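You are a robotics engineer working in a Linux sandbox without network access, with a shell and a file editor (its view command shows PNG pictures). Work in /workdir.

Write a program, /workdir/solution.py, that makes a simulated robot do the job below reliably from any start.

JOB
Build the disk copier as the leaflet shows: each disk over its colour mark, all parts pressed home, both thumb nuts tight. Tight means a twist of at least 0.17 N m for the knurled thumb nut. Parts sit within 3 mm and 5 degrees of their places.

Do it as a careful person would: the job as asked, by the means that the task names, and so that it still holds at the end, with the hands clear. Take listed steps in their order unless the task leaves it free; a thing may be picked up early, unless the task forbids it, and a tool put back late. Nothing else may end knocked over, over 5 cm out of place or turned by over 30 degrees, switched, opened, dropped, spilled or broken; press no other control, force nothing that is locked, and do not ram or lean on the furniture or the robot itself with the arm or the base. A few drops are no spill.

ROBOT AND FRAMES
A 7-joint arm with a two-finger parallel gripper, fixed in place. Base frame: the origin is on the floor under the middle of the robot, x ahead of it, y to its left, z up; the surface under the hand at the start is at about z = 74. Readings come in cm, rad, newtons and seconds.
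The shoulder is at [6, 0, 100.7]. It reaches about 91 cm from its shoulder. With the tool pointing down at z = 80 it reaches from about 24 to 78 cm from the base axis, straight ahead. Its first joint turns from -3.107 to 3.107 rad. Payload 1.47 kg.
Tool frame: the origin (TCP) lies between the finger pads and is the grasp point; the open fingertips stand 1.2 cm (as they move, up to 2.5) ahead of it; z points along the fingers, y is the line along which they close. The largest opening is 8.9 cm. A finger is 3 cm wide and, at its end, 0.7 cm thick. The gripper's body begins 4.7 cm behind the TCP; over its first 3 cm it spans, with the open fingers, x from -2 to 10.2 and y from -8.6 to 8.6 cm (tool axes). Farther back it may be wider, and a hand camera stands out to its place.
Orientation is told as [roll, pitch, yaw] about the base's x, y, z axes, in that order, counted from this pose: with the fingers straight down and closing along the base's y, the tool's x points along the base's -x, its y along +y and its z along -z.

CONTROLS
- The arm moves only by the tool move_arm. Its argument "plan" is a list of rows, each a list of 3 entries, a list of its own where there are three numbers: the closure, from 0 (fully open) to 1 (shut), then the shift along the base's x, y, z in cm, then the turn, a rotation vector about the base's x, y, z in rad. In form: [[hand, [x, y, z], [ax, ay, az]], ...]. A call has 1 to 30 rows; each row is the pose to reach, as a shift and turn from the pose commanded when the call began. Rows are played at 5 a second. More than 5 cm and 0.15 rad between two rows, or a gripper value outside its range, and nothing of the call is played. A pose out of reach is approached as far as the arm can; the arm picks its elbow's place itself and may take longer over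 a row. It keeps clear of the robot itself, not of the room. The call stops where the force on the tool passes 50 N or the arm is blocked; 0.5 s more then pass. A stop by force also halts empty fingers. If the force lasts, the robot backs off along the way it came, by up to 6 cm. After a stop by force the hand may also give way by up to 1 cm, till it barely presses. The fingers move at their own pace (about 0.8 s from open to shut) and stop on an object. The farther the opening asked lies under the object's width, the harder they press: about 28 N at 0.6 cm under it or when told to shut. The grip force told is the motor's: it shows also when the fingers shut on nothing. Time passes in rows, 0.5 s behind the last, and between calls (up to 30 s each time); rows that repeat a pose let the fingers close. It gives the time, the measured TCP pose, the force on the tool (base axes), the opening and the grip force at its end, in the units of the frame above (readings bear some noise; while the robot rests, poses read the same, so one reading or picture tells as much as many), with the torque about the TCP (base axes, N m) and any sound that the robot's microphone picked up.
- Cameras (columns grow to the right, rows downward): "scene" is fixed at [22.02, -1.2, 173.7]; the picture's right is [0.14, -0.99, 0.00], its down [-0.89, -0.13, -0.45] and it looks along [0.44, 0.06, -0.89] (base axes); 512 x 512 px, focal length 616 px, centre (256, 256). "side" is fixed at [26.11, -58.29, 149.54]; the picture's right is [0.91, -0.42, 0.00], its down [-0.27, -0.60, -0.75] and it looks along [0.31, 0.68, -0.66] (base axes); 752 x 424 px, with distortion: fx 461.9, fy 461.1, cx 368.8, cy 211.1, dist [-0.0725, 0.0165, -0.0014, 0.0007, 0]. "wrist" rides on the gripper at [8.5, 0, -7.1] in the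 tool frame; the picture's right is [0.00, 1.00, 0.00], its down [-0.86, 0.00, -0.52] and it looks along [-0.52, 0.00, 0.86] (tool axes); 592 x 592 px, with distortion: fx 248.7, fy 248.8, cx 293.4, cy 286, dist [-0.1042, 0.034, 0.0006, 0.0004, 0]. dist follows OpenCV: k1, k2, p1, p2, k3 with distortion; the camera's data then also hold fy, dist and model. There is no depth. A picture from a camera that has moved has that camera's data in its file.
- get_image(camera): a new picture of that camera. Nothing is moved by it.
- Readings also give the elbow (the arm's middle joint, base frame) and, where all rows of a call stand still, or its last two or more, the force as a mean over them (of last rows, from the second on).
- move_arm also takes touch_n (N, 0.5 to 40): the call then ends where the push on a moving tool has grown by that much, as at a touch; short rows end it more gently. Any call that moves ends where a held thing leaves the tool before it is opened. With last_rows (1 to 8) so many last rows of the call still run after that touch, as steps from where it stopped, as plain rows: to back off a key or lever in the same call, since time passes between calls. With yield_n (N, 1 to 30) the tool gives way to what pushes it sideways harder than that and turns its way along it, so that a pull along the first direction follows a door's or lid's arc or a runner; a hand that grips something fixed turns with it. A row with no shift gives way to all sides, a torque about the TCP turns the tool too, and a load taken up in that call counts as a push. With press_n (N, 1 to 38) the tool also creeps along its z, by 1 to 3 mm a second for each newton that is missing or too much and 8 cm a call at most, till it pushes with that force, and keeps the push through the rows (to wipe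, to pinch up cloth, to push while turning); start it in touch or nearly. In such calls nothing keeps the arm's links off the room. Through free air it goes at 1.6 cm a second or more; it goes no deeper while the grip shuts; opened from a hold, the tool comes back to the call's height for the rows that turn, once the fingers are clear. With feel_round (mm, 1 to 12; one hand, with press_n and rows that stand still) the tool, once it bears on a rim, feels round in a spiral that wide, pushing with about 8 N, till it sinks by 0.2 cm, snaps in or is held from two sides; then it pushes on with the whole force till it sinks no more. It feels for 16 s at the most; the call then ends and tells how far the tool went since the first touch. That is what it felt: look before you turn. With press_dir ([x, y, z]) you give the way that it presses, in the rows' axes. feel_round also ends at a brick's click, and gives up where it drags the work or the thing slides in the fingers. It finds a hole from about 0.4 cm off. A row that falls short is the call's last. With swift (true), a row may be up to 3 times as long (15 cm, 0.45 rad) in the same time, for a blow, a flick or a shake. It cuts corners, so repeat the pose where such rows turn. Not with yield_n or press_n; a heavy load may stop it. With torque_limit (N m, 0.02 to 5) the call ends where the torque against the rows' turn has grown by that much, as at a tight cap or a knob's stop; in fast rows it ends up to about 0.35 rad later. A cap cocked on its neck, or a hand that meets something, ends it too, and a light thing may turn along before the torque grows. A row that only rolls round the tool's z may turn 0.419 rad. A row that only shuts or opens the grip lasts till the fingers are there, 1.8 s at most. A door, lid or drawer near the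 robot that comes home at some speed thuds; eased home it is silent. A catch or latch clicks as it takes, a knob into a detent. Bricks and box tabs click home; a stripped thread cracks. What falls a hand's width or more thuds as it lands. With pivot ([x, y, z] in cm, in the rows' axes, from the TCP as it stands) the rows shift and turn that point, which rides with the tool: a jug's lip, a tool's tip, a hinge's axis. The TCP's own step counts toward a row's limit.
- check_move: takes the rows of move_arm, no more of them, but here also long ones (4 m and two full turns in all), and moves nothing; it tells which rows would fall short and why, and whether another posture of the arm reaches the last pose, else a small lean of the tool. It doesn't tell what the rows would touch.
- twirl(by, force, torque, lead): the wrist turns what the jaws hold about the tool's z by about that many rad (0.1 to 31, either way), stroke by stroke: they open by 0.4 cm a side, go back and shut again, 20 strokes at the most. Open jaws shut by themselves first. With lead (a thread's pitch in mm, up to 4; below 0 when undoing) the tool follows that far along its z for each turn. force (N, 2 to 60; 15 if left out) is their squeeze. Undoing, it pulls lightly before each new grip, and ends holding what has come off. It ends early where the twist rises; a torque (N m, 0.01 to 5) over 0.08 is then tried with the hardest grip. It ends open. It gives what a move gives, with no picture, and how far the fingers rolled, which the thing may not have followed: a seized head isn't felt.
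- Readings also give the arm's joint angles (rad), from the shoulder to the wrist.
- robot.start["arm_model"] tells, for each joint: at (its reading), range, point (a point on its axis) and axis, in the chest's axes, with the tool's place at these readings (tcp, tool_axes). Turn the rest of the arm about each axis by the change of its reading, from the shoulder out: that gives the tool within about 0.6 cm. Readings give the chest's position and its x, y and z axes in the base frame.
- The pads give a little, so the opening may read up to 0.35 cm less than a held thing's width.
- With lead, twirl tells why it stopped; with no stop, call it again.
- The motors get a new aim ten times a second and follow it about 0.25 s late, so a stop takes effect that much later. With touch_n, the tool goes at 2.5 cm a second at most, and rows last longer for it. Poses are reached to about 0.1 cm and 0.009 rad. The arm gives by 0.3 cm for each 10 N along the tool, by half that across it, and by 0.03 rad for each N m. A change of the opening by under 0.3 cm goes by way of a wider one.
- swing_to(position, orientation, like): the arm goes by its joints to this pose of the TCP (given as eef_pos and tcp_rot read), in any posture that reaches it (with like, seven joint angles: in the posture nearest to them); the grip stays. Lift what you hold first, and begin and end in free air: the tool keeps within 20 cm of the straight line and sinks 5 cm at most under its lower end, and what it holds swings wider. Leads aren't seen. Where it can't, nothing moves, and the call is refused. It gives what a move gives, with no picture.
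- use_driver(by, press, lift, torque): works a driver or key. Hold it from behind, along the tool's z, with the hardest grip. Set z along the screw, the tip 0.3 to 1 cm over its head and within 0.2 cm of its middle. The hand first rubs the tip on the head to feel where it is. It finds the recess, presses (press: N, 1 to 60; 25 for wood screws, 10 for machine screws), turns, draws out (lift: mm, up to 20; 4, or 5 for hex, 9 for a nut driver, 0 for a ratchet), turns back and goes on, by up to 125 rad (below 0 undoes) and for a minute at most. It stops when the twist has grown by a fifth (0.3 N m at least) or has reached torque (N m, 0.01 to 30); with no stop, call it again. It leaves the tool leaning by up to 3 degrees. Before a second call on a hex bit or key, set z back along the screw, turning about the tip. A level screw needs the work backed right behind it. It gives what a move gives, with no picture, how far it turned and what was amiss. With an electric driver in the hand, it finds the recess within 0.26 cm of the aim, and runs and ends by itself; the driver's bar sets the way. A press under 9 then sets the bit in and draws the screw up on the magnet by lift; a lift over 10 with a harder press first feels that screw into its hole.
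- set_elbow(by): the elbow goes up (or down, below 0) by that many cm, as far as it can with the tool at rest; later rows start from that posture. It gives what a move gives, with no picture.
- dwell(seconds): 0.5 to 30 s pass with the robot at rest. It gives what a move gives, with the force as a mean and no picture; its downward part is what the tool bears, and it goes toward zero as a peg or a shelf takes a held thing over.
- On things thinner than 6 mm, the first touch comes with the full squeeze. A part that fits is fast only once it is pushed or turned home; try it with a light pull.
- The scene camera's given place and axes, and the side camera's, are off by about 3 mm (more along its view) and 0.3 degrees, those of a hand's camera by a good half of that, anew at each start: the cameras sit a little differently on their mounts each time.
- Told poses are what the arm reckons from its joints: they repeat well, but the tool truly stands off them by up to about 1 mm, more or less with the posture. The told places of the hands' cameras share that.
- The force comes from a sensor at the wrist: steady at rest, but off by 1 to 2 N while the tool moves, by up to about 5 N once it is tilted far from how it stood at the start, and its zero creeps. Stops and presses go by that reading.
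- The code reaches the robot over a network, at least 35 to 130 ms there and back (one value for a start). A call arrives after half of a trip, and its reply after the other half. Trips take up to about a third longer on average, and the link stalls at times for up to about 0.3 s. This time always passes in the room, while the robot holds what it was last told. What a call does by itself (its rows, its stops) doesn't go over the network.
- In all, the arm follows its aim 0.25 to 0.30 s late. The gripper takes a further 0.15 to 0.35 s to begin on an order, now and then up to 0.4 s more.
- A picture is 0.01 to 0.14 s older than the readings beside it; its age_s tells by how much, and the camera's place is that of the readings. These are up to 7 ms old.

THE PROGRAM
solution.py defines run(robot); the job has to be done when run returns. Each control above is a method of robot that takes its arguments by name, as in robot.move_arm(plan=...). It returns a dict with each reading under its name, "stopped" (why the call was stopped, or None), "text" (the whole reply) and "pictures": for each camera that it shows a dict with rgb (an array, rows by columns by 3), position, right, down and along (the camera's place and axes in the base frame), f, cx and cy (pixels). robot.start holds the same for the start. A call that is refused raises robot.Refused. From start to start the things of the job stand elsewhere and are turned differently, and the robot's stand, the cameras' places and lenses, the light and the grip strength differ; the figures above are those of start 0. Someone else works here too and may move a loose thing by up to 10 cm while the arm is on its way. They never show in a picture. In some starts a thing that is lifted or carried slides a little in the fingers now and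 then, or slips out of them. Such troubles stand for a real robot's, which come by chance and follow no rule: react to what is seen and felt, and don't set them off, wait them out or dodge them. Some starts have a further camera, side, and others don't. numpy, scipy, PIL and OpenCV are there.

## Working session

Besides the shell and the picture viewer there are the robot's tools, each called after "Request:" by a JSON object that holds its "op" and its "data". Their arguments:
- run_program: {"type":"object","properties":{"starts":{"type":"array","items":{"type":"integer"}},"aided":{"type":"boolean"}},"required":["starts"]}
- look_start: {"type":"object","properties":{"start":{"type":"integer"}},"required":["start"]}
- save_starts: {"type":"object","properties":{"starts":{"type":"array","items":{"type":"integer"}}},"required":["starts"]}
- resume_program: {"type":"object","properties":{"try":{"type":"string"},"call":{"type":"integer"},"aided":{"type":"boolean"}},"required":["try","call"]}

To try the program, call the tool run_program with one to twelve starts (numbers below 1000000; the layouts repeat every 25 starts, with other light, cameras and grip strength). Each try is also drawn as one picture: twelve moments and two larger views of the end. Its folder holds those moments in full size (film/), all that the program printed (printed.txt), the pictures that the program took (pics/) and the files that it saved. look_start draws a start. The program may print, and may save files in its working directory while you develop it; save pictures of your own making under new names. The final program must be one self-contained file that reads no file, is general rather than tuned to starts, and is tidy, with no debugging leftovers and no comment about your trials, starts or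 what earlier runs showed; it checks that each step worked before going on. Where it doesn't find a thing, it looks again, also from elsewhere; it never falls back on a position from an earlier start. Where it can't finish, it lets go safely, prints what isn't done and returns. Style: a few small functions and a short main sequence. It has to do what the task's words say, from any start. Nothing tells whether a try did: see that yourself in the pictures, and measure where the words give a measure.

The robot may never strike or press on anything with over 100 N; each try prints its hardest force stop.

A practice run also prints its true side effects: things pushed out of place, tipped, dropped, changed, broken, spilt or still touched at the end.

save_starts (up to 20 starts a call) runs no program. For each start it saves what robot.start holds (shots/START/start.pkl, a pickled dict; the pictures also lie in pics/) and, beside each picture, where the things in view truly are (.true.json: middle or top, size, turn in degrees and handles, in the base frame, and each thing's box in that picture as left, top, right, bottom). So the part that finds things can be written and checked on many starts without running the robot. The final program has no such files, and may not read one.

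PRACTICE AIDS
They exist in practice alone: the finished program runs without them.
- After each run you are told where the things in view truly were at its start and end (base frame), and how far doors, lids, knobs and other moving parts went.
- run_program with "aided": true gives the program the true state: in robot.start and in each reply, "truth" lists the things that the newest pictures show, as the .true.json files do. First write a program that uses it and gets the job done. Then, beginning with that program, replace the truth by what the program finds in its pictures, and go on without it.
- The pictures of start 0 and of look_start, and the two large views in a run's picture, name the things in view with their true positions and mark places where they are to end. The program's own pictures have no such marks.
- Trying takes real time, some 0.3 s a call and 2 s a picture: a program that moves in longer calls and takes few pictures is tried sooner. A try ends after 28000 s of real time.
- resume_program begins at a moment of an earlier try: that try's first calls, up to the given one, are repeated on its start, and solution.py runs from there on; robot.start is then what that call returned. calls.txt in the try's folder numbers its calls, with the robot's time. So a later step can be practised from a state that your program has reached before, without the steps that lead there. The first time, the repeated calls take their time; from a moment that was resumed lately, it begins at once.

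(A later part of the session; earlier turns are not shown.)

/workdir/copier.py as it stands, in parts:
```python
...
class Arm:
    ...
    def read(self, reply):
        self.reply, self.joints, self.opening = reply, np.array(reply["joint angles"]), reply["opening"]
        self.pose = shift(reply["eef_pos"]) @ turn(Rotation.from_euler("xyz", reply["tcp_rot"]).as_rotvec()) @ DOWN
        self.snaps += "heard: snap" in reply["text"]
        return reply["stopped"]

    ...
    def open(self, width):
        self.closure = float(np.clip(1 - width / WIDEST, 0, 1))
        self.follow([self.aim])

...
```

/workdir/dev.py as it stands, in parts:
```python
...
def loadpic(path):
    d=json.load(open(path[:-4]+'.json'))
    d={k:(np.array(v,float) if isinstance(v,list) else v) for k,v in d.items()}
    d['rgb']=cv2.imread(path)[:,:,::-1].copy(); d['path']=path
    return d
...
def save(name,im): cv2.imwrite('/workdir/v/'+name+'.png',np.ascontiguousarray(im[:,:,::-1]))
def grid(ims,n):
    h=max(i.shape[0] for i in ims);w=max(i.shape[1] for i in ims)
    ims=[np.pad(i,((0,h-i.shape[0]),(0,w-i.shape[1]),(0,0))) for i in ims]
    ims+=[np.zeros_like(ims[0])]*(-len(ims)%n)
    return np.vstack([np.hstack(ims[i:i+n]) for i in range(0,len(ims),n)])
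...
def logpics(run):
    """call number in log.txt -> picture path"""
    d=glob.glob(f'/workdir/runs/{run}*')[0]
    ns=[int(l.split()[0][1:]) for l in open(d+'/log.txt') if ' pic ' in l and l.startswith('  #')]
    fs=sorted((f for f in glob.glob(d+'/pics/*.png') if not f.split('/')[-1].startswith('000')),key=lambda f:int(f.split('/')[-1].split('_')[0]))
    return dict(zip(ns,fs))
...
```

```bash
cd /workdir; for s in 327 333 335 346; do echo == $s; grep -E "DROP|FOUND|RESULT|locate|PRINT|ASIDE" runs/024_start$s/log.txt | cut -c1-200; done
```

```text
== 327
RESULT back wall ok
RESULT front wall ok
DROP red disk 2
PRINT Trouble with the red disk: dev drop.
FOUND red disk [70.2, 10.06, 74.36, -0.03, -0.09, -93.88] rack T [-0.01, 0.04, 0.0] yaw -0.1 tilt 0
RESULT red disk ok
DROP orange disk 2
PRINT Trouble with the orange disk: dev drop.
locate orange disk [64.7 19.4 78.9] 4 1.33 [65.61, 16.97, 79.3, 90.0, -0.0, -94.33] T [0.01, -0.0, -0.0] yaw 0.3 tilt 90 cpu 15.1
FOUND orange disk [65.61, 16.97, 79.3, 90.0, -0.0, -94.33] None T [0.01, -0.0, -0.0] yaw 0.3 tilt 90
ASIDE orange disk
RESULT orange disk ok
DROP yellow disk 2
PRINT Trouble with the yellow disk: dev drop.
FOUND yellow disk [69.88, 5.26, 74.4, 0.06, -0.05, -93.99] rack T [0.02, 0.03, -0.04] yaw -0.0 tilt 0
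RESULT yellow disk ok
DROP green disk 1
PRINT Trouble with the green disk: dev drop.
locate green disk [60.1 11.  78.6] 4 1.22 [70.21, 12.45, 79.32, 90.0, -0.0, -93.82] T [0.01, 0.07, -0.02] yaw -0.2 tilt 90 cpu 14.3
FOUND green disk [70.21, 12.45, 79.32, 90.0, -0.0, -93.82] None T [0.01, 0.07, -0.02] yaw -0.2 tilt 90
ASIDE green disk
RESULT green disk ok
DROP blue disk 1
PRINT Trouble with the blue disk: dev drop.
locate blue disk [ 73.  -20.9  74.8] 4 0.39 [79.53, -23.5, 76.73, 142.53, -79.56, -140.14] T [-10.06, 31.79, 3.39] yaw 46.1 tilt 90 cpu 16.8
locate blue disk [73.5 -7.2 76.6] 4 0.4 [68.02, -7.79, 74.47, 165.89, 90.0, 168.62] T [-9.95, 15.61, 4.83] yaw -82.6 tilt 90 cpu 22.9
locate blue disk [61.2 19.5 76.2] 4 0.47 [63.48, 19.94, 77.5, -90.0, -0.01, 83.48] T [6.02, -12.49, 1.8] yaw 2.5 tilt 90 cpu 21.2
locate blue disk [ 52.8 -23.2  75.6] 4 0.41 [50.29, -26.63, 74.47, -20.55, 90.0, 68.36] T [13.4, 29.0, 4.83] yaw 17.6 tilt 90 cpu 22.6
locate blue disk [ 73.3 -11.8  78.5] 4 0.45 [68.18, -11.69, 74.47, 25.88, 90.0, 25.97] T [-10.12, 19.78, 4.83] yaw 60.0 tilt 90 cpu 17.2
locate blue disk [56.3  0.7 74.7] 4 0.55 [50.37, 4.62, 74.18, 88.98, 88.13, -1.26] T [13.45, 9.22, 5.11] yaw 87.3 tilt 90 cpu 21.1
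PRINT Trouble with the blue disk: the blue disk was not found.
RESULT blue disk FAILED
DROP white disk 2
PRINT Trouble with the white disk: dev drop.
locate white disk [41.5 -1.5 75.6] 4 0.53 [46.74, -1.4, 74.47, 15.26, 90.0, -164.73] cpu 13.5
locate white disk [82.1 13.2 76.7] 4 0.71 [81.89, 21.77, 74.46, 27.06, 90.0, -63.07] cpu 15.2
locate white disk [ 80.4 -38.4  76.1] 4 0.81 [78.79, -44.2, 74.61, -14.97, 6.06, -0.09] cpu 15.5
locate white disk [ 41.2 -37.8  76.2] 4 0.52 [43.89, -23.59, 76.11, -91.19, 49.03, 178.99] cpu 15.8
locate white disk [ 41.  -66.4  76.7] 4 0.46 [43.18, -59.27, 74.0, 0.01, -0.0, -101.24] cpu 9.7
locate white disk [ 40.9 -29.   75.1] 4 0.61 [44.19, -24.06, 76.44, 89.99, -40.35, -0.14] cpu 9.0
PRINT Trouble with the white disk: the white disk was not found.
RESULT white disk FAILED
== 333
RESULT back wall ok
RESULT front wall ok
DROP red disk 1
PRINT Trouble with the red disk: dev drop.
locate red disk [64.2 25.2 79.5] 4 1.08 [71.69, 26.23, 76.04, -1.25, 10.79, 92.23] T [-0.02, 0.2, -0.27] yaw -0.2 tilt 11 cpu 14.4
FOUND red disk [71.69, 26.23, 76.04, -1.25, 10.79, 92.23] None T [-0.02, 0.2, -0.27] yaw -0.2 tilt 11
PRINT Trouble with the red disk: the red disk does not go home.
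RESULT red disk FAILED
DROP orange disk 3
PRINT Trouble with the orange disk: dev drop.
locate orange disk [66.6 27.6 80.5] 4 1.27 [69.78, 32.78, 75.79, 0.01, -0.01, -91.43] T [-0.18, 0.12, -0.03] yaw 0.4 tilt 0 cpu 14.5
FOUND orange disk [69.78, 32.78, 75.79, 0.01, -0.01, -91.43] None T [-0.18, 0.12, -0.03] yaw 0.4 tilt 0
RESULT orange disk ok
DROP yellow disk 2
PRINT Trouble with the yellow disk: dev drop.
locate yellow disk [68.6 21.3 80.6] 4 0.71 [71.54, 17.89, 75.52, -9.54, -20.28, -85.64] T [-0.43, 1.69, -0.13] yaw -4.4 tilt 13 cpu 15.6
locate yellow disk [74.3 19.9 81.3] 4 0.9 [72.74, 21.17, 83.0, 0.97, -11.16, -89.8] T [-0.74, -0.68, -7.92] yaw -0.2 tilt 13 cpu 13.9
locate yellow disk [74.1 15.7 76.5] 4 1.29 [71.23, 21.53, 77.14, 12.71, -0.3, 90.29] T [-0.59, 0.09, -2.03] yaw -0.3 tilt 13 cpu 11.9
FOUND yellow disk [71.23, 21.53, 77.14, 12.71, -0.3, 90.29] None T [-0.59, 0.09, -2.03] yaw -0.3 tilt 13
ASIDE yellow disk
PRINT Trouble with the yellow disk: the yellow disk does not go home.
RESULT yellow disk FAILED
DROP green disk 3
PRINT Trouble with the green disk: dev drop.
FOUND green disk [71.44, 28.62, 74.38, 0.12, -0.08, -90.09] rack T [-0.13, 0.17, -0.02] yaw 0.1 tilt 0
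RESULT green disk ok
DROP blue disk 2
PRINT Trouble with the blue disk: dev drop.
locate blue disk [ 72.8 -35.1  76.4] 4 0.41 [78.37, -32.45, 75.84, 88.49, 49.32, -90.18] T [4.26, 59.25, 0.16] yaw -89.8 tilt 100 cpu 13.0
locate blue disk [ 72.9 -21.7  76.1] 4 0.44 [72.9, -27.74, 74.47, -55.57, 90.0, 35.03] T [4.06, 48.71, 1.63] yaw -35.0 tilt 100 cpu 22.2
locate blue disk [73.7 21.7 77.4] 4 0.59 [76.32, 23.39, 76.29, -79.04, 34.59, 179.68] T [1.23, 8.94, -1.09] yaw 0.3 tilt 100 cpu 12.6
locate blue disk [74.8  3.4 76.6] 4 0.51 [74.84, -3.46, 74.46, 75.76, 90.0, 165.59] T [2.04, 24.42, 1.64] yaw 14.4 tilt 100 cpu 19.7
locate blue disk [74.7 -9.9 77. ] 4 0.35 [78.63, -16.51, 77.5, 90.0, 0.0, -114.96] T [3.47, 40.79, -1.4] yaw -65.0 tilt 100 cpu 24.5
locate blue disk [62.3 -8.9 75.5] 4 0.44 [61.37, -15.14, 74.47, 25.06, 90.0, 112.74] T [15.3, 36.11, 1.63] yaw 67.3 tilt 100 cpu 21.8
PRINT Trouble with the blue disk: the blue disk was not found.
RESULT blue disk FAILED
DROP white disk 2
PRINT Trouble with the white disk: dev drop.
locate white disk [74.8 29.3 77.6] 4 0.71 [76.56, 28.1, 84.99, 176.05, -29.67, -103.7] cpu 10.4
locate white disk [ 76.3 -16.8  78.4] 4 0.65 [81.69, -17.96, 73.92, -3.3, 12.68, -81.79] cpu 17.1
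locate white disk [85.3 27.1 77. ] 1 1.01 [75.87, 32.41, 81.98, 127.54, -25.26, 89.87] cpu 2.7
FOUND white disk [75.87, 32.41, 81.98, 127.54, -25.26, 89.87] None
ASIDE white disk
PRINT Trouble with the white disk: the white disk is not where it was.
RESULT white disk FAILED
== 335
RESULT back wall ok
RESULT front wall ok
DROP red disk 1
PRINT Trouble with the red disk: dev drop.
locate red disk [61.1 23.8 79.5] 4 1.38 [71.28, 21.36, 79.28, 90.0, -0.01, -90.8] T [0.05, -0.04, 0.02] yaw 0.8 tilt 90 cpu 13.3
FOUND red disk [71.28, 21.36, 79.28, 90.0, -0.01, -90.8] None T [0.05, -0.04, 0.02] yaw 0.8 tilt 90
ASIDE red disk
RESULT red disk ok
DROP orange disk 1
PRINT Trouble with the orange disk: dev drop.
FOUND orange disk [71.33, 28.65, 74.35, 0.15, -0.04, -90.05] rack T [-0.01, -0.05, 0.02] yaw 0.0 tilt 0
RESULT orange disk ok
DROP yellow disk 1
PRINT Trouble with the yellow disk: dev drop.
locate yellow disk [71.5  3.4 79.9] 4 0.7 [71.16, 6.96, 74.66, 9.17, 23.79, -84.55] T [0.54, 6.1, -3.54] yaw 7.6 tilt 90 cpu 14.7
locate yellow disk [71.5  6.3 77.6] 4 0.85 [70.43, 6.96, 76.36, 2.62, 28.71, -98.92] T [1.26, 6.42, -5.08] yaw 21.9 tilt 90 cpu 14.1
locate yellow disk [67.8 11.2 77.3] 4 0.6 [70.84, 6.17, 74.0, -0.0, -0.0, 103.99] T [0.16, 4.53, -3.44] yaw -1.0 tilt 90 cpu 15.6
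locate yellow disk [66.5  7.6 80. ] 4 0.72 [70.41, 6.84, 76.23, -3.85, 12.94, -98.45] T [0.4, 5.18, -5.51] yaw 21.4 tilt 90 cpu 14.3
locate yellow disk [68.7  3.  78.8] 4 0.56 [70.27, 6.78, 74.89, -8.16, 23.74, -97.78] T [0.24, 6.3, -3.79] yaw 20.8 tilt 90 cpu 10.9
locate yellow disk [71.6  9.6 77.5] 4 0.72 [70.58, 6.85, 76.43, 7.15, 20.94, -95.56] T [1.32, 5.8, -5.44] yaw 18.6 tilt 90 cpu 13.7
PRINT Trouble with the yellow disk: the yellow disk was not found.
RESULT yellow disk FAILED
DROP green disk 2
PRINT Trouble with the green disk: dev drop.
locate green disk [79.8 28.  79.8] 4 1.31 [70.71, 23.81, 75.53, -5.8, -7.35, -90.36] T [0.01, -0.04, 0.01] yaw 0.4 tilt 9 cpu 14.0
FOUND green disk [70.71, 23.81, 75.53, -5.8, -7.35, -90.36] None T [0.01, -0.04, 0.01] yaw 0.4 tilt 9
RESULT green disk ok
DROP blue disk 3
PRINT Trouble with the blue disk: dev drop.
locate blue disk [71.2  0.8 76.9] 4 0.42 [67.94, 1.32, 74.38, -18.26, 74.55, -14.23] T [-13.77, 16.73, 3.47] yaw -75.8 tilt 90 cpu 19.5
locate blue disk [60.5 32.1 75.7] 4 0.38 [51.22, 36.84, 74.0, 0.0, 0.0, 140.77] T [8.48, -18.34, -0.44] yaw -50.8 tilt 90 cpu 24.3
locate blue disk [ 72.6 -39.2  77.7] 4 0.39 [74.76, -34.59, 74.47, 12.33, 90.0, -78.53] T [-14.97, 58.82, 4.83] yaw -11.5 tilt 90 cpu 21.8
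locate blue disk [ 72.6 -12.5  78.1] 4 0.35 [68.96, -10.63, 77.5, -90.0, -0.0, -111.73] T [-14.58, 31.25, 1.8] yaw 21.7 tilt 90 cpu 25.0
locate blue disk [ 74.3 -27.5  75.7] 4 0.49 [74.44, -32.9, 73.7, -27.84, 83.94, 61.87] T [-14.76, 45.69, 5.07] yaw 28.1 tilt 90 cpu 13.7
locate blue disk [57.4 20.5 78.8] 4 1.27 [65.39, 18.5, 79.29, 90.0, -0.0, -90.0] T [0.05, 0.0, 0.01] yaw -0.0 tilt 90 cpu 15.7
FOUND blue disk [65.39, 18.5, 79.29, 90.0, -0.0, -90.0] None T [0.05, 0.0, 0.01] yaw -0.0 tilt 90
ASIDE blue disk
RESULT blue disk ok
DROP white disk 1
PRINT Trouble with the white disk: dev drop.
locate white disk [80.3 20.9 77.3] 4 0.7 [78.68, 29.83, 78.18, -92.86, 24.23, -90.07] cpu 10.0
locate white disk [71.2  9.9 76.1] 4 0.75 [71.69, 16.04, 76.06, -4.79, -63.73, 85.4] cpu 11.5
locate white disk [ 78.1 -31.7  78.9] 4 0.63 [78.92, -32.39, 74.0, 0.0, -0.01, 179.86] cpu 9.5
locate white disk [ 43.5 -46.7  75.7] 4 0.43 [46.6, -53.34, 74.47, -11.9, 90.0, 164.55] cpu 9.3
locate white disk [ 40.9 -52.   74.4] 4 0.43 [46.51, -46.97, 74.47, 6.64, 90.0, -178.37] cpu 8.2
locate white disk [ 79.  -37.1  79.1] 4 0.84 [78.75, -34.3, 73.93, -3.82, -3.29, -179.84] cpu 11.9
PRINT Trouble with the white disk: the white disk was not found.
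RESULT white disk FAILED
== 346
RESULT back wall ok
RESULT front wall ok
DROP red disk 2
PRINT Trouble with the red disk: dev drop.
locate red disk [75.2 29.8 78.9] 4 0.9 [68.26, 21.67, 75.86, 0.42, -8.06, -87.93] T [0.21, -0.17, -0.63] yaw -0.1 tilt 8 cpu 11.9
FOUND red disk [68.26, 21.67, 75.86, 0.42, -8.06, -87.93] None T [0.21, -0.17, -0.63] yaw -0.1 tilt 8
RESULT red disk ok
DROP orange disk 1
PRINT Trouble with the orange disk: dev drop.
locate orange disk [82.8 29.7 78.2] 4 0.87 [78.55, 29.2, 76.63, -49.44, 0.58, 90.7] T [0.4, -0.18, -1.56] yaw 1.3 tilt 111 cpu 11.4
locate orange disk [72.6 30.9 79.7] 4 0.81 [69.4, 28.95, 79.3, -90.0, 0.0, -89.05] T [-0.53, -0.05, -0.5] yaw 1.1 tilt 111 cpu 11.3
locate orange disk [76.1 28.3 79.6] 4 0.78 [74.54, 29.04, 81.95, 20.93, -2.75, 90.91] T [-1.99, 0.19, -8.5] yaw 1.1 tilt 111 cpu 14.5
locate orange disk [80.3 24.8 78.4] 4 1.15 [79.39, 29.69, 76.82, 67.77, 7.25, -91.41] T [0.53, -0.55, -0.17] yaw 3.4 tilt 111 cpu 12.6
FOUND orange disk [79.39, 29.69, 76.82, 67.77, 7.25, -91.41] None T [0.53, -0.55, -0.17] yaw 3.4 tilt 111
ASIDE orange disk
PRINT Trouble with the orange disk: it slipped out of the fingers.
RESULT orange disk FAILED
DROP yellow disk 3
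PRINT Trouble with the yellow disk: dev drop.
locate yellow disk [59.5 26.5 78.2] 4 0.35 [52.38, 42.69, 79.31, 90.0, 0.0, 89.4] T [0.88, -25.83, -0.01] yaw 2.6 tilt 90 cpu 19.8
locate yellow disk [60.8 14.6 78.2] 4 0.9 [64.35, 15.09, 79.01, 61.95, -27.52, -88.76] T [-0.26, 0.57, -2.1] yaw 0.8 tilt 90 cpu 11.5
locate yellow disk [54.  18.8 80.3] 4 1.23 [64.64, 16.99, 79.29, 90.0, -0.01, -88.63] T [0.09, -0.06, 0.01] yaw 0.6 tilt 90 cpu 15.3
FOUND yellow disk [64.64, 16.99, 79.29, 90.0, -0.01, -88.63] None T [0.09, -0.06, 0.01] yaw 0.6 tilt 90
ASIDE yellow disk
RESULT yellow disk ok
PRINT Trouble with the green disk: the green disk is not where it was.
locate green disk [69.7  7.5 78.5] 4 0.84 [73.39, 5.12, 76.48, 5.73, -21.34, 141.8] T [-5.17, 2.81, -5.49] yaw -59.8 tilt 90 cpu 12.2
locate green disk [74.3  6.2 78.9] 4 0.86 [73.57, 5.32, 76.12, -6.97, 17.39, -38.16] T [-5.14, 2.29, -5.25] yaw -59.8 tilt 90 cpu 14.1
locate green disk [74.9  0.2 79.4] 4 1.01 [73.58, 5.27, 76.49, 0.88, 23.75, -36.64] T [-5.18, 3.28, -5.44] yaw -61.4 tilt 90 cpu 8.0
locate green disk [65.1  5.1 79.8] 4 0.57 [65.71, 10.63, 74.79, 2.61, 6.14, -34.52] T [4.13, -2.96, -4.19] yaw -63.5 tilt 90 cpu 15.7
locate green disk [74.4  3.7 81.6] 4 0.95 [73.35, 4.96, 76.43, -1.99, 17.37, -36.65] T [-4.64, 3.0, -5.6] yaw -61.4 tilt 90 cpu 13.0
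locate green disk [72.2  3.8 81.2] 4 0.92 [73.28, 4.94, 76.25, -3.78, 29.54, -37.81] T [-5.54, 3.59, -4.93] yaw -60.2 tilt 90 cpu 12.9
PRINT Trouble with the green disk: the green disk was not found.
RESULT green disk FAILED
DROP blue disk 2
PRINT Trouble with the blue disk: dev drop.
locate blue disk [ 49.7 -11.6  76.6] 4 0.53 [50.19, -17.53, 74.4, -87.28, 75.4, 2.03] T [17.35, 30.99, 6.24] yaw 90.0 tilt 12 cpu 17.6
locate blue disk [ 59.5 -39.   77.1] 4 0.47 [49.81, -34.39, 79.05, -108.13, -26.25, 179.88] T [18.59, 59.04, 3.25] yaw -87.9 tilt 12 cpu 24.6
locate blue disk [50.2 -1.5 75.9] 4 0.52 [46.28, -13.51, 75.79, 70.8, 54.8, 74.61] T [15.69, 32.67, 3.82] yaw 17.4 tilt 12 cpu 11.7
locate blue disk [72.7 23.4 78.8] 4 0.71 [65.17, 19.1, 86.87, -148.73, 0.29, -87.65] T [-0.54, -0.05, -1.27] yaw -0.3 tilt 12 cpu 9.8
locate blue disk [ 73.1 -39.   75.7] 4 0.77 [76.79, -39.67, 79.41, 10.55, -10.66, -0.27] T [-8.15, 59.91, -4.25] yaw -87.7 tilt 12 cpu 11.8
locate blue disk [ 63.4 -12.7  78.5] 4 0.4 [62.37, -9.49, 83.89, -152.59, 24.31, -176.64] T [2.98, 31.2, 1.45] yaw 88.6 tilt 12 cpu 19.6
PRINT Trouble with the blue disk: the blue disk was not found.
RESULT blue disk FAILED
DROP white disk 3
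PRINT Trouble with the white disk: dev drop.
locate white disk [ 44.8 -37.6  77.2] 4 0.42 [46.71, -40.08, 74.47, 0.22, 90.0, 179.96] cpu 7.7
locate white disk [ 43.1 -20.8  74.6] 4 0.45 [46.75, -18.15, 74.47, -15.57, 90.0, 164.36] cpu 8.2
locate white disk [ 82.8 -32.4  76.7] 4 0.62 [79.48, -20.79, 77.34, 90.19, 11.95, -0.22] cpu 15.0
locate white disk [41.1 -3.1 76.8] 4 0.36 [46.54, -5.57, 73.66, -3.21, -65.47, 2.8] cpu 9.6
locate white disk [ 40.6 -48.7  74.7] 4 0.58 [46.16, -60.62, 84.0, 38.23, 29.52, 134.75] cpu 11.3
locate white disk [42.5 20.7 76.5] 4 0.59 [45.24, 29.32, 75.73, -88.96, -45.92, 89.5] cpu 14.2
PRINT Trouble with the white disk: the white disk was not found.
RESULT white disk FAILED
```

```bash
cd /workdir && cat dv.py tw.py ov.py | head -90; grep -n -E "DROP|AGAIN|pic wrist|RESULT|FOUND" runs/024_start327/log.txt | awk '/DROP blue/{f=1} f' | head -40 | cut -c1-150
```

```text
"""dev: logging robot proxy"""
import sys,time,numpy as np
STD=('time_s','eef_pos','tcp_rot','contact_force','ft_torque','opening','grasp_force','joint angles','elbow','chest position','chest axes','mean force')
class Log:
    def __init__(s,robot):
        s.r=robot; s.start=robot.start; s.Refused=robot.Refused; s.n=0; s.f=open('log.txt','w'); s.truth=robot.start.get('truth')
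    def hook(s,t): pass
    def say(s,*a): print(*a,file=s.f,flush=True)
    def __getattr__(s,name):
        def call(**kw):
            r=getattr(s.r,name)(**kw); s.n+=1
            if r.get('truth'): s.truth=r['truth']; s.hook(s.truth)
            if name=='get_image': s.say(f'  #{s.n} pic',kw['camera']); return r
            extra=[l for l in r['text'].split('\n') if l.strip() and l.split(':')[0] not in STD and not l.startswith('joints allow')]
            k={a:b for a,b in kw.items() if a not in('plan','position','orientation','like')}
            if 'plan' in kw: k['n']=len(kw['plan']); k['d']=np.round(kw['plan'][-1][1],2).tolist()
            s.say(f'  #{s.n}',name,k,'t',r.get('time_s'),r.get('eef_pos'),'F',r.get('contact_force'),'M',r.get('ft_torque'),'o',r.get('opening'),r.get('grasp_force'),*(['J',r.get('joint angles')] if name!='move_arm' or k.get('n',0)>12 and 'touch_n' not in k else []),*[e[:260].replace('the force on the tool changed by as much as was asked; the commanded pose now lies on','touch')[:(28 if 'changed by as much' in e and 'touch_n' in kw else 400)] for e in extra])
            return r
        return call
"""bench from truth"""
from copier import *
D=np.radians
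def bench_from(things):
    b=Bench(); P=b.poses; by={}
    for t in things: by.setdefault(t['name'],[]).append(t)
    def up(t): return flat(*t['centre'][:2],t['foot_top_z'][0],D(t['yaw']))
    P['base']=up(by['disk copier base'][0]); P['top bar']=up(by['top bar'][0])
    w=[up(t) for t in by['ribbed guide wall']]; w.sort(key=lambda T:-(T[:3,1]@T[:3,3]))
    P['rack']=w[0]@shift(0,0.2,0)@inverse(SLOTS['back wall'][1])
    m=[up(t) for t in by['copier memory module']]; m.sort(key=lambda T:(T[:3,0]@T[:3,3]))
    P['tray']=m[0]@inverse(SLOTS['inner memory'][1])
    for n,(h,s) in SLOTS.items(): b.put(n,P[h]@s,h)
    for c,s in zip('orange white green red blue yellow'.split(),DISK_SLOTS): b.put(c+' disk',P['rack']@s,'rack')
    for n,k in (('fan','square case fan'),('heat sink','gold heat sink'),('power module','black power module')):
        if k not in by: continue
        t=by[k][0]; P[n]=up(t)
        if t['tilt']>20:
            h=t['foot_top_z'][1]-t['foot_top_z'][0]
            P[n]=flat(*t['centre'],D(t['yaw']))@turn(PI/2*(X if abs(h-3)<.15 else Y))@shift(-middle_of(SHAPES[n]))
    bar=P['top bar']; yaw=heading(P['rack'][:3,0])
    b.put('bar rests',bar); b.slots.update({n:(b.holders[n],inverse(P[b.holders[n]])@P[n]) for n in P if b.holders.get(n)}); b.slots['top bar']=('bar rests',np.eye(4))
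    for n,x in zip(LEAFLETS,(0,59.5,-70)): b.put(n,flat(*bar[:2,3],74,yaw)@shift(x,8.5,0) if x==0 and 0 else b.middle()@shift(x,18 if x>=0 else 14,0))
    return b
from copier import *
import dev
def overlay(v,shape,pose,others=None,n=420,pad=1.25):
    p,t=edge_points(shape.edges,.25); p=apply(pose,p); s=shape.solid.at(pose)
    ok=v.shows(p,s if others is None else union([s,others]))
    u=v.project(p); w=u[v.frames(p)] if v.frames(p).any() else u; c=(w.min(0)+w.max(0))/2; r=min(300,max(np.ptp(w,axis=0).max()/2*pad,12)); k=n/2/r
    im=cv2.warpAffine(v.rgb.astype(np.uint8),np.array([[k,0,n/2-k*c[0]],[0,k,n/2-k*c[1]]]),(n,n),flags=cv2.INTER_CUBIC)
    for a in ((u[ok]-c)*k+n/2).round().astype(int): cv2.circle(im,tuple(a.tolist()),1,(255,0,60),-1)
    return im
def show(T): return np.r_[T[:3,3],np.degrees(Rotation.from_matrix(T[:3,:3]).as_euler('xyz'))].round(2).tolist()
624:DROP blue disk 1
633:AGAIN blue disk call 473
639:  #479 pic wrist
645:  #485 pic wrist
651:  #491 pic wrist
656:  #496 pic wrist
662:  #502 pic wrist
666:  #506 pic wrist
675:  #509 pic wrist
678:  #512 pic wrist
681:  #515 pic wrist
684:  #518 pic wrist
688:  #522 pic wrist
691:  #525 pic wrist
693:  #527 pic wrist
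696:  #530 pic wrist
700:  #534 pic wrist
702:  #536 pic wrist
706:  #540 pic wrist
709:  #543 pic wrist
716:  #549 pic wrist
721:  #554 pic wrist
727:  #560 pic wrist
732:  #565 pic wrist
738:  #571 pic wrist
742:  #575 pic wrist
746:  #579 pic wrist
749:  #582 pic wrist
752:  #585 pic wrist
755:  #588 pic wrist
762:  #594 pic wrist
767:  #599 pic wrist
773:  #605 pic wrist
778:  #610 pic wrist
784:  #616 pic wrist
788:  #620 pic wrist
791:  #623 pic wrist
794:  #626 pic wrist
797:  #629 pic wrist
800:  #632 pic wrist
```

```bash
cd /workdir && cat > t50.py <<'E'
from dev import *
import re,sys
out=[]
for s in (327,333,335,346):
    L=logpics(f'024_start{s}'); lines=open(f'runs/024_start{s}/log.txt').read().split('\n')
    for i,l in enumerate(lines):
        if l.startswith('AGAIN') and (sys.argv[1] in l):
            ns=[int(x.split()[0][1:]) for x in lines[i:] if ' pic ' in x][:10]
            for k in (1,6,8):
                im=loadpic(L[ns[k]])['rgb'][40:500,66:526].copy(); cv2.putText(im,f'{s} {l[6:12]} {ns[k]}',(4,18),0,.6,(255,0,255),2); out.append(im)
save('a',grid(out,3))
E
python3 t50.py blue
```

```text
(no output)
```

View /workdir/v/a.png

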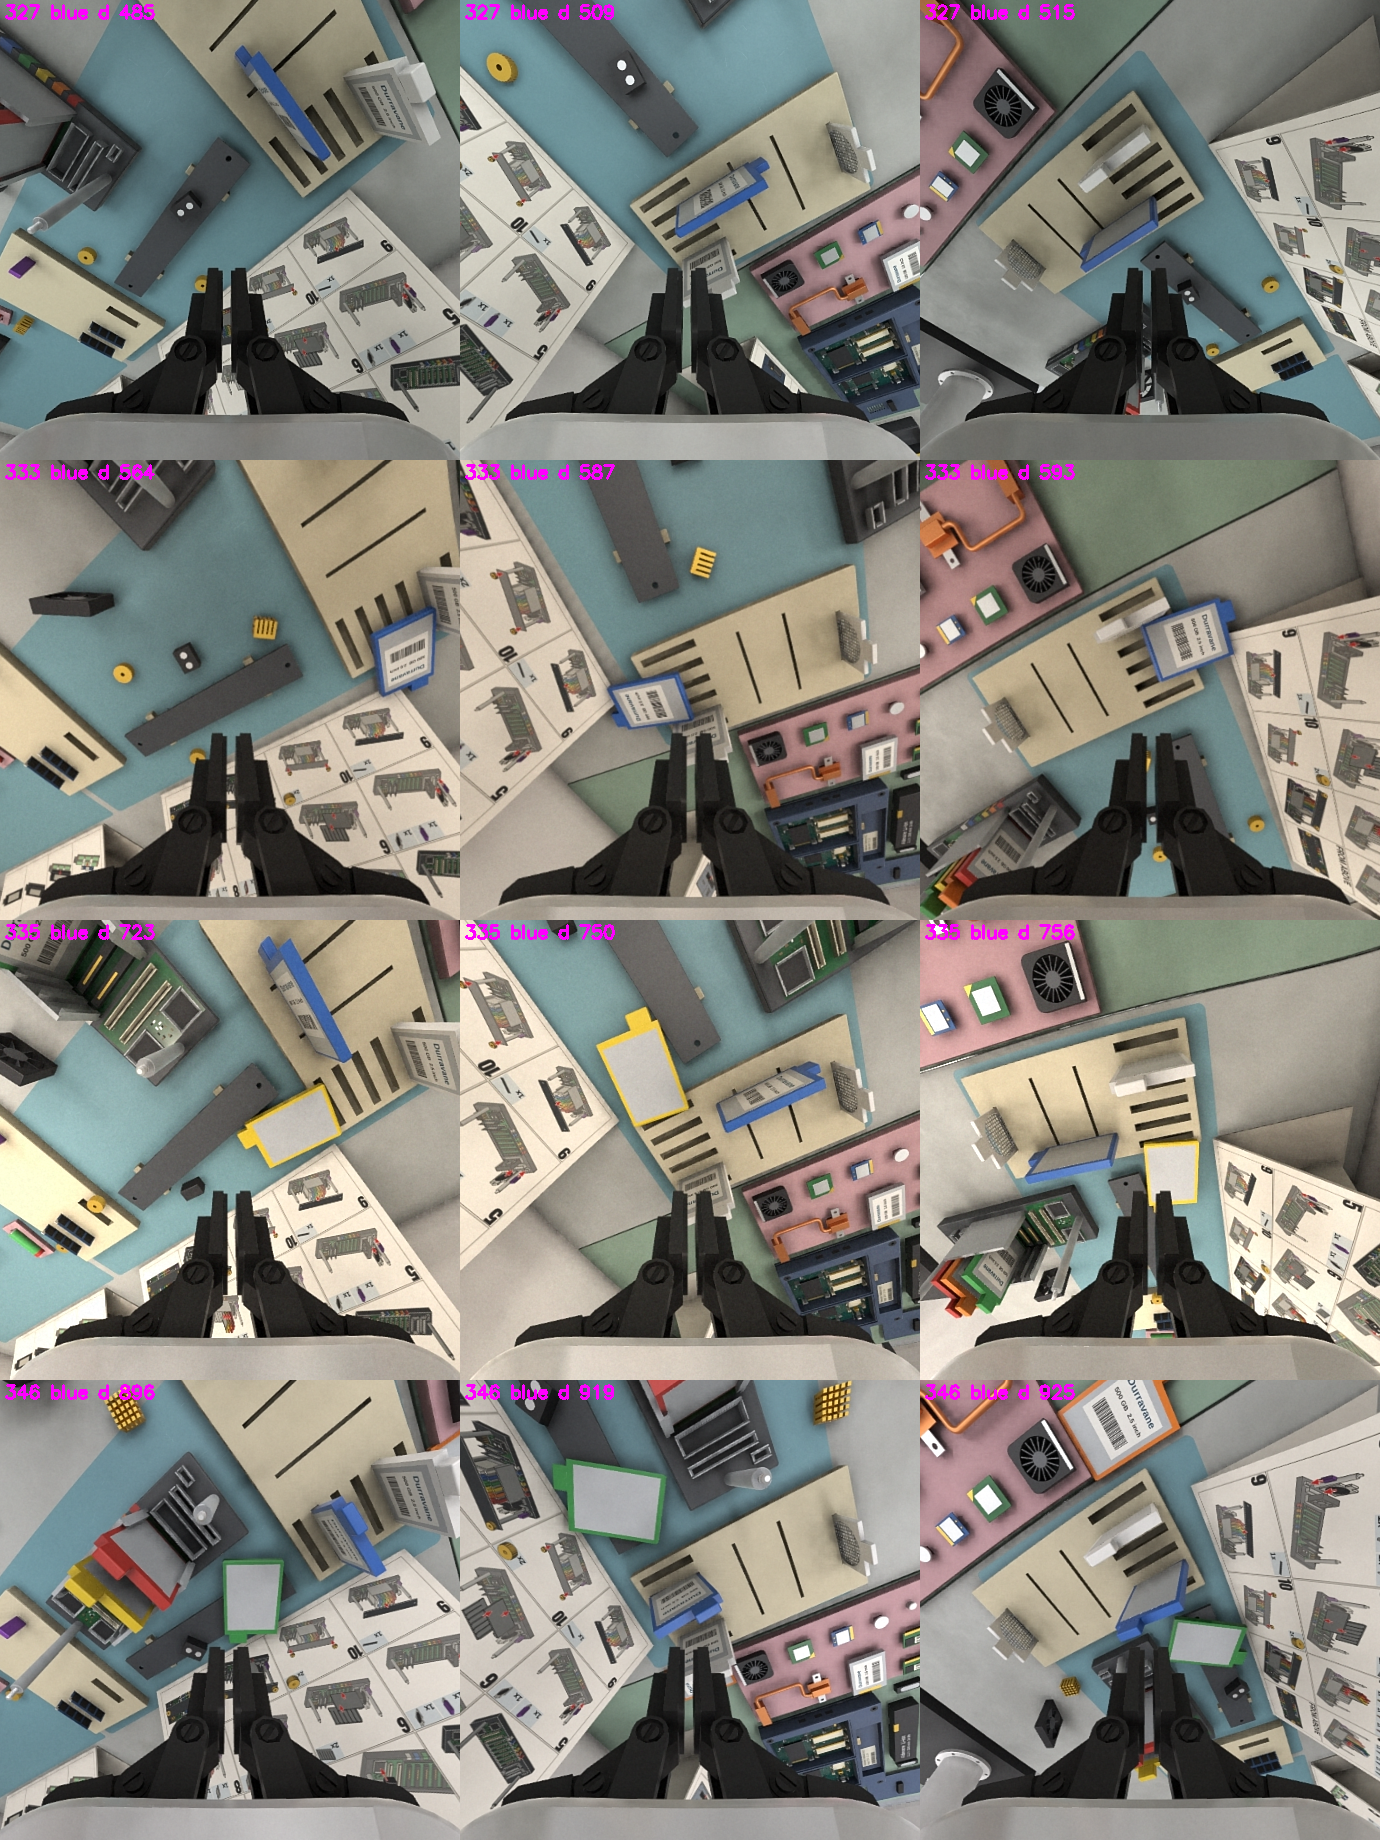

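```bash
cd /workdir && for f in runs/020_start*/log.txt runs/023_start*/log.txt; do grep -n -B3 -A0 "left the tool" $f | grep -v "^--" | grep -E "move_arm|swing" | tail -n 40 | awk -v f=$f '{print substr(f,6,12), $0}' | cut -c1-210; done | head -60; for f in runs/020_start*/log.txt runs/023_start*/log.txt; do grep -H "slipped" $f | grep PRINT| cut -c1-120; done
```

```text
020_start305 823-  #613 move_arm {'touch_n': 6, 'n': 8, 'd': [0.02, -0.04, -5.37]} t 1381.3 [70.91, 11.12, 84.02] F [-0.2, 0.8, -0.1] M [-0.14, -0.02, -0.01] o 7.85 0.0
020_start305 824-  #614 move_arm {'n': 3, 'd': [0.0, 0.0, 0.0]} t 1382.9 [70.92, 11.12, 84.07] F [-0.6, 1.2, 0.0] M [-0.19, -0.08, -0.02] o 6.98 27.4
020_start305 825-  #615 move_arm {'n': 6, 'd': [0.0, 0.0, 2.5]} t 1384.7 [70.9, 11.11, 86.52] F [-0.5, 1.1, -1.0] M [-0.18, -0.07, -0.02] o 6.98 28.3
020_start305 826:  #616 move_arm {'n': 14, 'd': [-16.44, -18.09, 14.59]} t 1386.7 [69.44, 7.06, 103.28] F [0.7, -1.3, 0.5] M [0.03, 0.09, 0.01] o 0.0 20.6 stopped in row 7: the held thing left the tool; the com
020_start309 164-  #121 move_arm {'touch_n': 6, 'n': 4, 'd': [-0.01, -0.03, -1.89]} t 353.9 [41.68, -18.12, 77.52] F [0.5, 0.2, 0.3] M [-0.04, 0.08, 0.02] o 3.04 0.1
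020_start309 165-  #122 move_arm {'n': 3, 'd': [0.0, 0.0, 0.0]} t 355.4 [41.68, -18.13, 77.53] F [0.3, -0.1, 0.3] M [-0.01, 0.06, 0.01] o 2.2 20.9
020_start309 166-  #123 move_arm {'n': 6, 'd': [0.0, 0.0, 2.5]} t 357.2 [41.68, -18.11, 79.97] F [0.6, 0.2, -0.1] M [-0.03, 0.1, 0.0] o 2.2 20.6
020_start309 167:  #124 move_arm {'n': 23, 'd': [11.15, 5.83, 14.9]} t 360.9 [48.73, -15.12, 99.99] F [0.6, 0.7, 0.2] M [-0.08, 0.11, 0.0] o 0.0 15.6 heard: thud stopped in row 16: the held thing left the tool;
020_start311 687-  #491 move_arm {'touch_n': 6, 'n': 8, 'd': [-0.02, -0.02, -5.77]} t 1151.2 [68.46, 15.79, 83.69] F [-0.3, 0.1, -0.7] M [-0.02, -0.06, 0.02] o 7.76 0.0 stops so far: 1, the hardest at 61 N
020_start311 688-  #492 move_arm {'n': 3, 'd': [0.0, 0.0, 0.0]} t 1152.8 [68.46, 15.79, 83.73] F [0.1, -0.1, -0.6] M [0.01, -0.02, 0.01] o 7.0 27.8 stops so far: 1, the hardest at 61 N
020_start311 689:  #493 move_arm {'n': 6, 'd': [0.0, 0.0, 2.5]} t 1155.4 [68.36, 15.86, 87.2] F [-3.7, -1.1, 4.8] M [-0.01, 0.0, 0.07] o 2.44 27.8 stops so far: 1, the hardest at 61 N stopped in row 6: the held
020_start311 977-  #701 move_arm {'touch_n': 6, 'n': 5, 'd': [0.02, 0.03, -2.05]} t 1756.7 [61.72, -15.6, 76.76] F [-1.0, -0.5, 0.3] M [0.08, -0.17, 0.02] o 3.2 0.1 stops so far: 1, the hardest at 61 N
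020_start311 978-  #702 move_arm {'n': 3, 'd': [0.0, 0.0, 0.0]} t 1758.2 [61.73, -15.6, 76.78] F [-0.7, -0.4, 0.7] M [0.07, -0.14, 0.02] o 2.24 27.8 stops so far: 1, the hardest at 61 N
020_start311 979-  #703 move_arm {'n': 6, 'd': [0.0, 0.0, 2.5]} t 1760.1 [61.73, -15.53, 79.27] F [-0.7, -0.2, 0.1] M [0.04, -0.11, 0.03] o 0.0 22.3 stops so far: 1, the hardest at 61 N
020_start311 980:  #704 move_arm {'n': 30, 'd': [-27.7, 22.2, 20.6]} t 1760.9 [61.7, -15.56, 79.24] F [-0.8, -0.5, -0.3] M [0.09, -0.11, 0.01] o 0.0 22.2 stops so far: 1, the hardest at 61 N stopped in row 1: t
020_start316 510-  #340 move_arm {'touch_n': 6, 'n': 8, 'd': [-0.0, 0.0, -5.76]} t 756.9 [64.76, 24.32, 83.7] F [-0.4, -1.0, 0.6] M [0.15, -0.06, 0.0] o 7.76 0.1
020_start316 511-  #341 move_arm {'n': 3, 'd': [0.0, 0.0, 0.0]} t 758.7 [64.8, 24.33, 83.75] F [-0.5, -1.0, 0.7] M [0.13, -0.1, 0.0] o 7.0 25.8
020_start316 512:  #342 move_arm {'n': 6, 'd': [0.0, 0.0, 2.5]} t 761.2 [64.69, 24.36, 87.03] F [-8.7, -3.5, 8.8] M [0.08, 0.29, 0.03] o 3.92 6.3 stopped in row 6: the held thing left the tool; the commanded po
023_start326 546-  #369 move_arm {'touch_n': 6, 'n': 7, 'd': [0.02, -0.01, -4.18]} t 857.5 [71.35, 23.67, 85.24] F [-0.4, 0.2, -0.6] M [0.01, -0.07, 0.0] o 7.79 0.0
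023_start326 547-  #370 move_arm {'n': 3, 'd': [0.0, 0.0, 0.0]} t 859.6 [71.35, 23.67, 85.27] F [-0.6, 0.0, -0.4] M [0.01, -0.08, 0.01] o 6.99 24.1
023_start326 548-  #371 move_arm {'n': 6, 'd': [0.0, 0.0, 2.5]} t 861.4 [71.37, 23.7, 87.69] F [-0.1, 0.3, -1.6] M [-0.02, -0.02, 0.03] o 6.99 24.3
023_start326 549:  #372 move_arm {'n': 17, 'd': [-29.4, -26.12, 14.53]} t 863.5 [67.12, 17.25, 104.92] F [0.6, -0.7, 0.2] M [0.05, 0.03, 0.02] o 0.0 20.4 J [0.204, 0.599, -0.033, 0.998, 0.255, 1.532, 1.593] sto
023_start343 657-  #441 move_arm {'touch_n': 6, 'n': 4, 'd': [0.01, 0.01, -1.83]} t 983.9 [69.04, -0.34, 77.56] F [0.2, 0.1, -0.3] M [-0.01, 0.03, 0.0] o 5.52 0.0
023_start343 658-  #442 move_arm {'n': 3, 'd': [0.0, 0.0, 0.0]} t 985.5 [69.04, -0.34, 77.57] F [0.3, 0.2, 0.0] M [-0.03, 0.04, -0.02] o 4.81 27.6
023_start343 659-  #443 move_arm {'n': 6, 'd': [0.0, 0.0, 2.5]} t 987.3 [69.06, -0.26, 80.11] F [0.1, -0.1, -1.6] M [0.02, 0.02, 0.0] o 4.81 27.5
023_start343 660:  #444 move_arm {'n': 18, 'd': [-30.29, -4.69, 13.74]} t 989.1 [68.38, -0.3, 96.02] F [-0.4, -0.1, -2.1] M [0.06, 0.0, 0.0] o 0.76 2.3 J [0.016, 0.546, -0.03, 1.314, 0.017, 1.281, 1.487] heard:
023_start346 626-  #432 move_arm {'touch_n': 6, 'n': 8, 'd': [0.0, 0.0, -5.77]} t 946.8 [68.33, 18.41, 83.73] F [-0.1, -0.2, 0.2] M [0.05, -0.02, 0.02] o 7.84 0.0
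023_start346 627-  #433 move_arm {'n': 3, 'd': [0.0, 0.0, 0.0]} t 948.6 [68.35, 18.41, 83.78] F [-0.2, -0.3, 2.5] M [0.06, 0.01, 0.01] o 7.0 28.0
023_start346 628:  #434 move_arm {'n': 6, 'd': [0.0, 0.0, 2.5]} t 951.1 [68.14, 18.67, 87.06] F [-6.0, -1.0, 8.1] M [0.11, 0.28, 0.05] o 2.4 27.9 stopped in row 6: the held thing left the tool; the commanded po
023_start346 798-  #564 move_arm {'touch_n': 6, 'n': 4, 'd': [0.04, -0.0, -1.85]} t 1271.5 [69.57, -0.4, 77.55] F [0.5, -0.5, -0.1] M [0.1, 0.08, 0.0] o 5.52 0.0
023_start346 799-  #565 move_arm {'n': 3, 'd': [0.0, 0.0, 0.0]} t 1273.1 [69.58, -0.4, 77.57] F [0.4, -0.4, 0.0] M [0.08, 0.06, 0.01] o 4.8 27.9
023_start346 800-  #566 move_arm {'n': 6, 'd': [0.0, 0.0, 2.5]} t 1274.9 [69.61, -0.4, 80.08] F [0.3, -0.6, -1.6] M [0.13, 0.04, 0.01] o 4.8 27.7
023_start346 801:  #567 move_arm {'n': 30, 'd': [-11.52, -0.67, 13.72]} t 1276.9 [69.33, -0.43, 96.36] F [0.8, -0.3, 0.0] M [0.09, 0.11, 0.01] o 0.92 2.2 J [-0.04, 0.585, 0.049, 1.244, -0.026, 1.309, -1.422] he
runs/020_start305/log.txt:PRINT Trouble with the red disk: it slipped out of the fingers.
runs/020_start309/log.txt:PRINT Trouble with the power module: it slipped out of the fingers.
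runs/020_start311/log.txt:PRINT Trouble with the yellow disk: it slipped out of the fingers.
runs/020_start311/log.txt:PRINT Trouble with the right nut: it slipped out of the fingers.
runs/020_start316/log.txt:PRINT Trouble with the yellow disk: it slipped out of the fingers.
runs/023_start326/log.txt:PRINT Trouble with the orange disk: it slipped out of the fingers.
runs/023_start343/log.txt:PRINT Trouble with the top bar: it slipped out of the fingers.
runs/023_start346/log.txt:PRINT Trouble with the blue disk: it slipped out of the fingers.
runs/023_start346/log.txt:PRINT Trouble with the top bar: it slipped out of the fingers.
```

```bash
cd /workdir && for s in 326 328 343 348; do echo == $s; grep -E "DROP|FOUND|RESULT|PRINT|ASIDE" runs/024_start$s/log.txt | grep -v "dev drop" | cut -c1-170; done; python3 t50.py white
```

```text
== 326
DROP outer memory 1
FOUND outer memory [49.31, -10.13, 76.5, -0.26, 0.0, -45.59] base T [19.99, -19.87, -1.7] yaw -44.4 tilt 3
PRINT Trouble with the outer memory: the outer memory does not go home.
RESULT outer memory FAILED
DROP inner memory 1
PRINT Trouble with the inner memory: the inner memory was not found.
RESULT inner memory FAILED
DROP fan 3
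FOUND fan [43.31, -23.57, 74.73, -67.68, -89.99, 148.73] None T [-0.04, -0.07, -0.03] yaw -63.7 tilt 90
ASIDE fan
RESULT fan ok
DROP boot stick 2
FOUND boot stick [42.78, -24.63, 74.39, 75.42, -90.0, 139.12] None T [0.89, 0.57, 0.01] yaw 52.9 tilt 90
ASIDE boot stick
PRINT Trouble with the boot stick: the boot stick does not go home.
RESULT boot stick FAILED
DROP dust filter 2
FOUND dust filter [51.24, 17.39, 76.86, 178.37, -69.77, -179.11] None T [0.01, -0.04, 0.09] yaw 0.1 tilt 110
ASIDE dust filter
ASIDE dust filter
ASIDE dust filter
ASIDE dust filter
ASIDE dust filter
ASIDE dust filter
PRINT Trouble with the dust filter: the fingers cannot get at the dust filter.
RESULT dust filter FAILED
DROP back wall 3
PRINT Trouble with the back wall: the back wall was not found.
RESULT back wall FAILED
DROP front wall 1
PRINT Trouble with the front wall: the front wall was not found.
RESULT front wall FAILED
== 328
DROP outer memory 1
FOUND outer memory [54.13, -2.59, 76.59, -0.57, -0.15, -2.06] base T [15.18, -22.42, -1.79] yaw -88.9 tilt 0
PRINT Trouble with the outer memory: the outer memory does not go home.
RESULT outer memory FAILED
DROP inner memory 3
FOUND inner memory [52.12, -2.49, 75.39, 0.13, -0.12, -1.72] base T [16.08, -22.21, -0.89] yaw -47.3 tilt 90
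PRINT Trouble with the inner memory: the inner memory does not go home.
RESULT inner memory FAILED
DROP fan 2
FOUND fan [59.86, -45.64, 74.7, 1.12, -79.76, -86.72] None T [-0.03, -0.1, 0.07] yaw 0.7 tilt 90
RESULT fan ok
DROP boot stick 2
FOUND boot stick [52.19, -20.81, 76.18, 22.91, -90.0, 132.45] None T [0.08, -0.06, 0.02] yaw -87.4 tilt 90
ASIDE boot stick
RESULT boot stick ok
DROP dust filter 2
FOUND dust filter [51.51, 21.09, 77.09, -179.03, 68.3, 0.68] None T [0.0, -0.02, 0.05] yaw 0.3 tilt 111
ASIDE dust filter
PRINT Trouble with the dust filter: it slipped out of the fingers.
RESULT dust filter FAILED
DROP back wall 3
PRINT Trouble with the back wall: the back wall was not found.
RESULT back wall FAILED
DROP front wall 3
PRINT Trouble with the front wall: the front wall was not found.
RESULT front wall FAILED
== 343
DROP outer memory 1
FOUND outer memory [46.14, -5.94, 76.57, -0.46, -0.01, -6.49] base T [22.96, -18.87, -1.77] yaw -81.5 tilt 1
PRINT Trouble with the outer memory: the outer memory does not go home.
RESULT outer memory FAILED
DROP inner memory 3
PRINT Trouble with the inner memory: the inner memory was not found.
RESULT inner memory FAILED
DROP fan 2
FOUND fan [59.64, 2.22, 74.01, 0.0, -0.0, -90.55] None T [-0.04, -0.02, -0.01] yaw -0.4 tilt 0
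RESULT fan ok
DROP boot stick 1
FOUND boot stick [56.73, -14.83, 74.39, -52.98, -90.0, 69.19] None T [-0.09, -0.04, 0.01] yaw -55.2 tilt 90
ASIDE boot stick
ASIDE left nut
ASIDE boot stick
PRINT Trouble with the boot stick: the fingers cannot get at the boot stick.
RESULT boot stick FAILED
DROP dust filter 3
PRINT Trouble with the dust filter: the dust filter was not found.
RESULT dust filter FAILED
DROP back wall 1
PRINT Trouble with the back wall: the back wall was not found.
RESULT back wall FAILED
DROP front wall 1
PRINT Trouble with the front wall: the front wall was not found.
RESULT front wall FAILED
== 348
DROP outer memory 1
PRINT Trouble with the outer memory: the outer memory was not found.
RESULT outer memory FAILED
DROP inner memory 1
PRINT Trouble with the inner memory: the inner memory was not found.
RESULT inner memory FAILED
DROP fan 2
FOUND fan [48.84, -8.01, 74.75, -18.7, -90.0, 106.37] None T [-0.02, 0.0, -0.05] yaw -2.4 tilt 90
ASIDE fan
ASIDE fan
RESULT fan ok
DROP boot stick 2
FOUND boot stick [31.62, -27.28, 74.4, -61.81, 90.0, 20.57] None T [0.09, 0.07, 0.0] yaw -65.6 tilt 90
ASIDE boot stick
RESULT boot stick ok
DROP dust filter 3
PRINT Trouble with the dust filter: the dust filter was not found.
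RESULT dust filter FAILED
DROP back wall 2
PRINT Trouble with the back wall: the back wall was not found.
RESULT back wall FAILED
DROP front wall 1
PRINT Trouble with the front wall: the front wall was not found.
RESULT front wall FAILED
```

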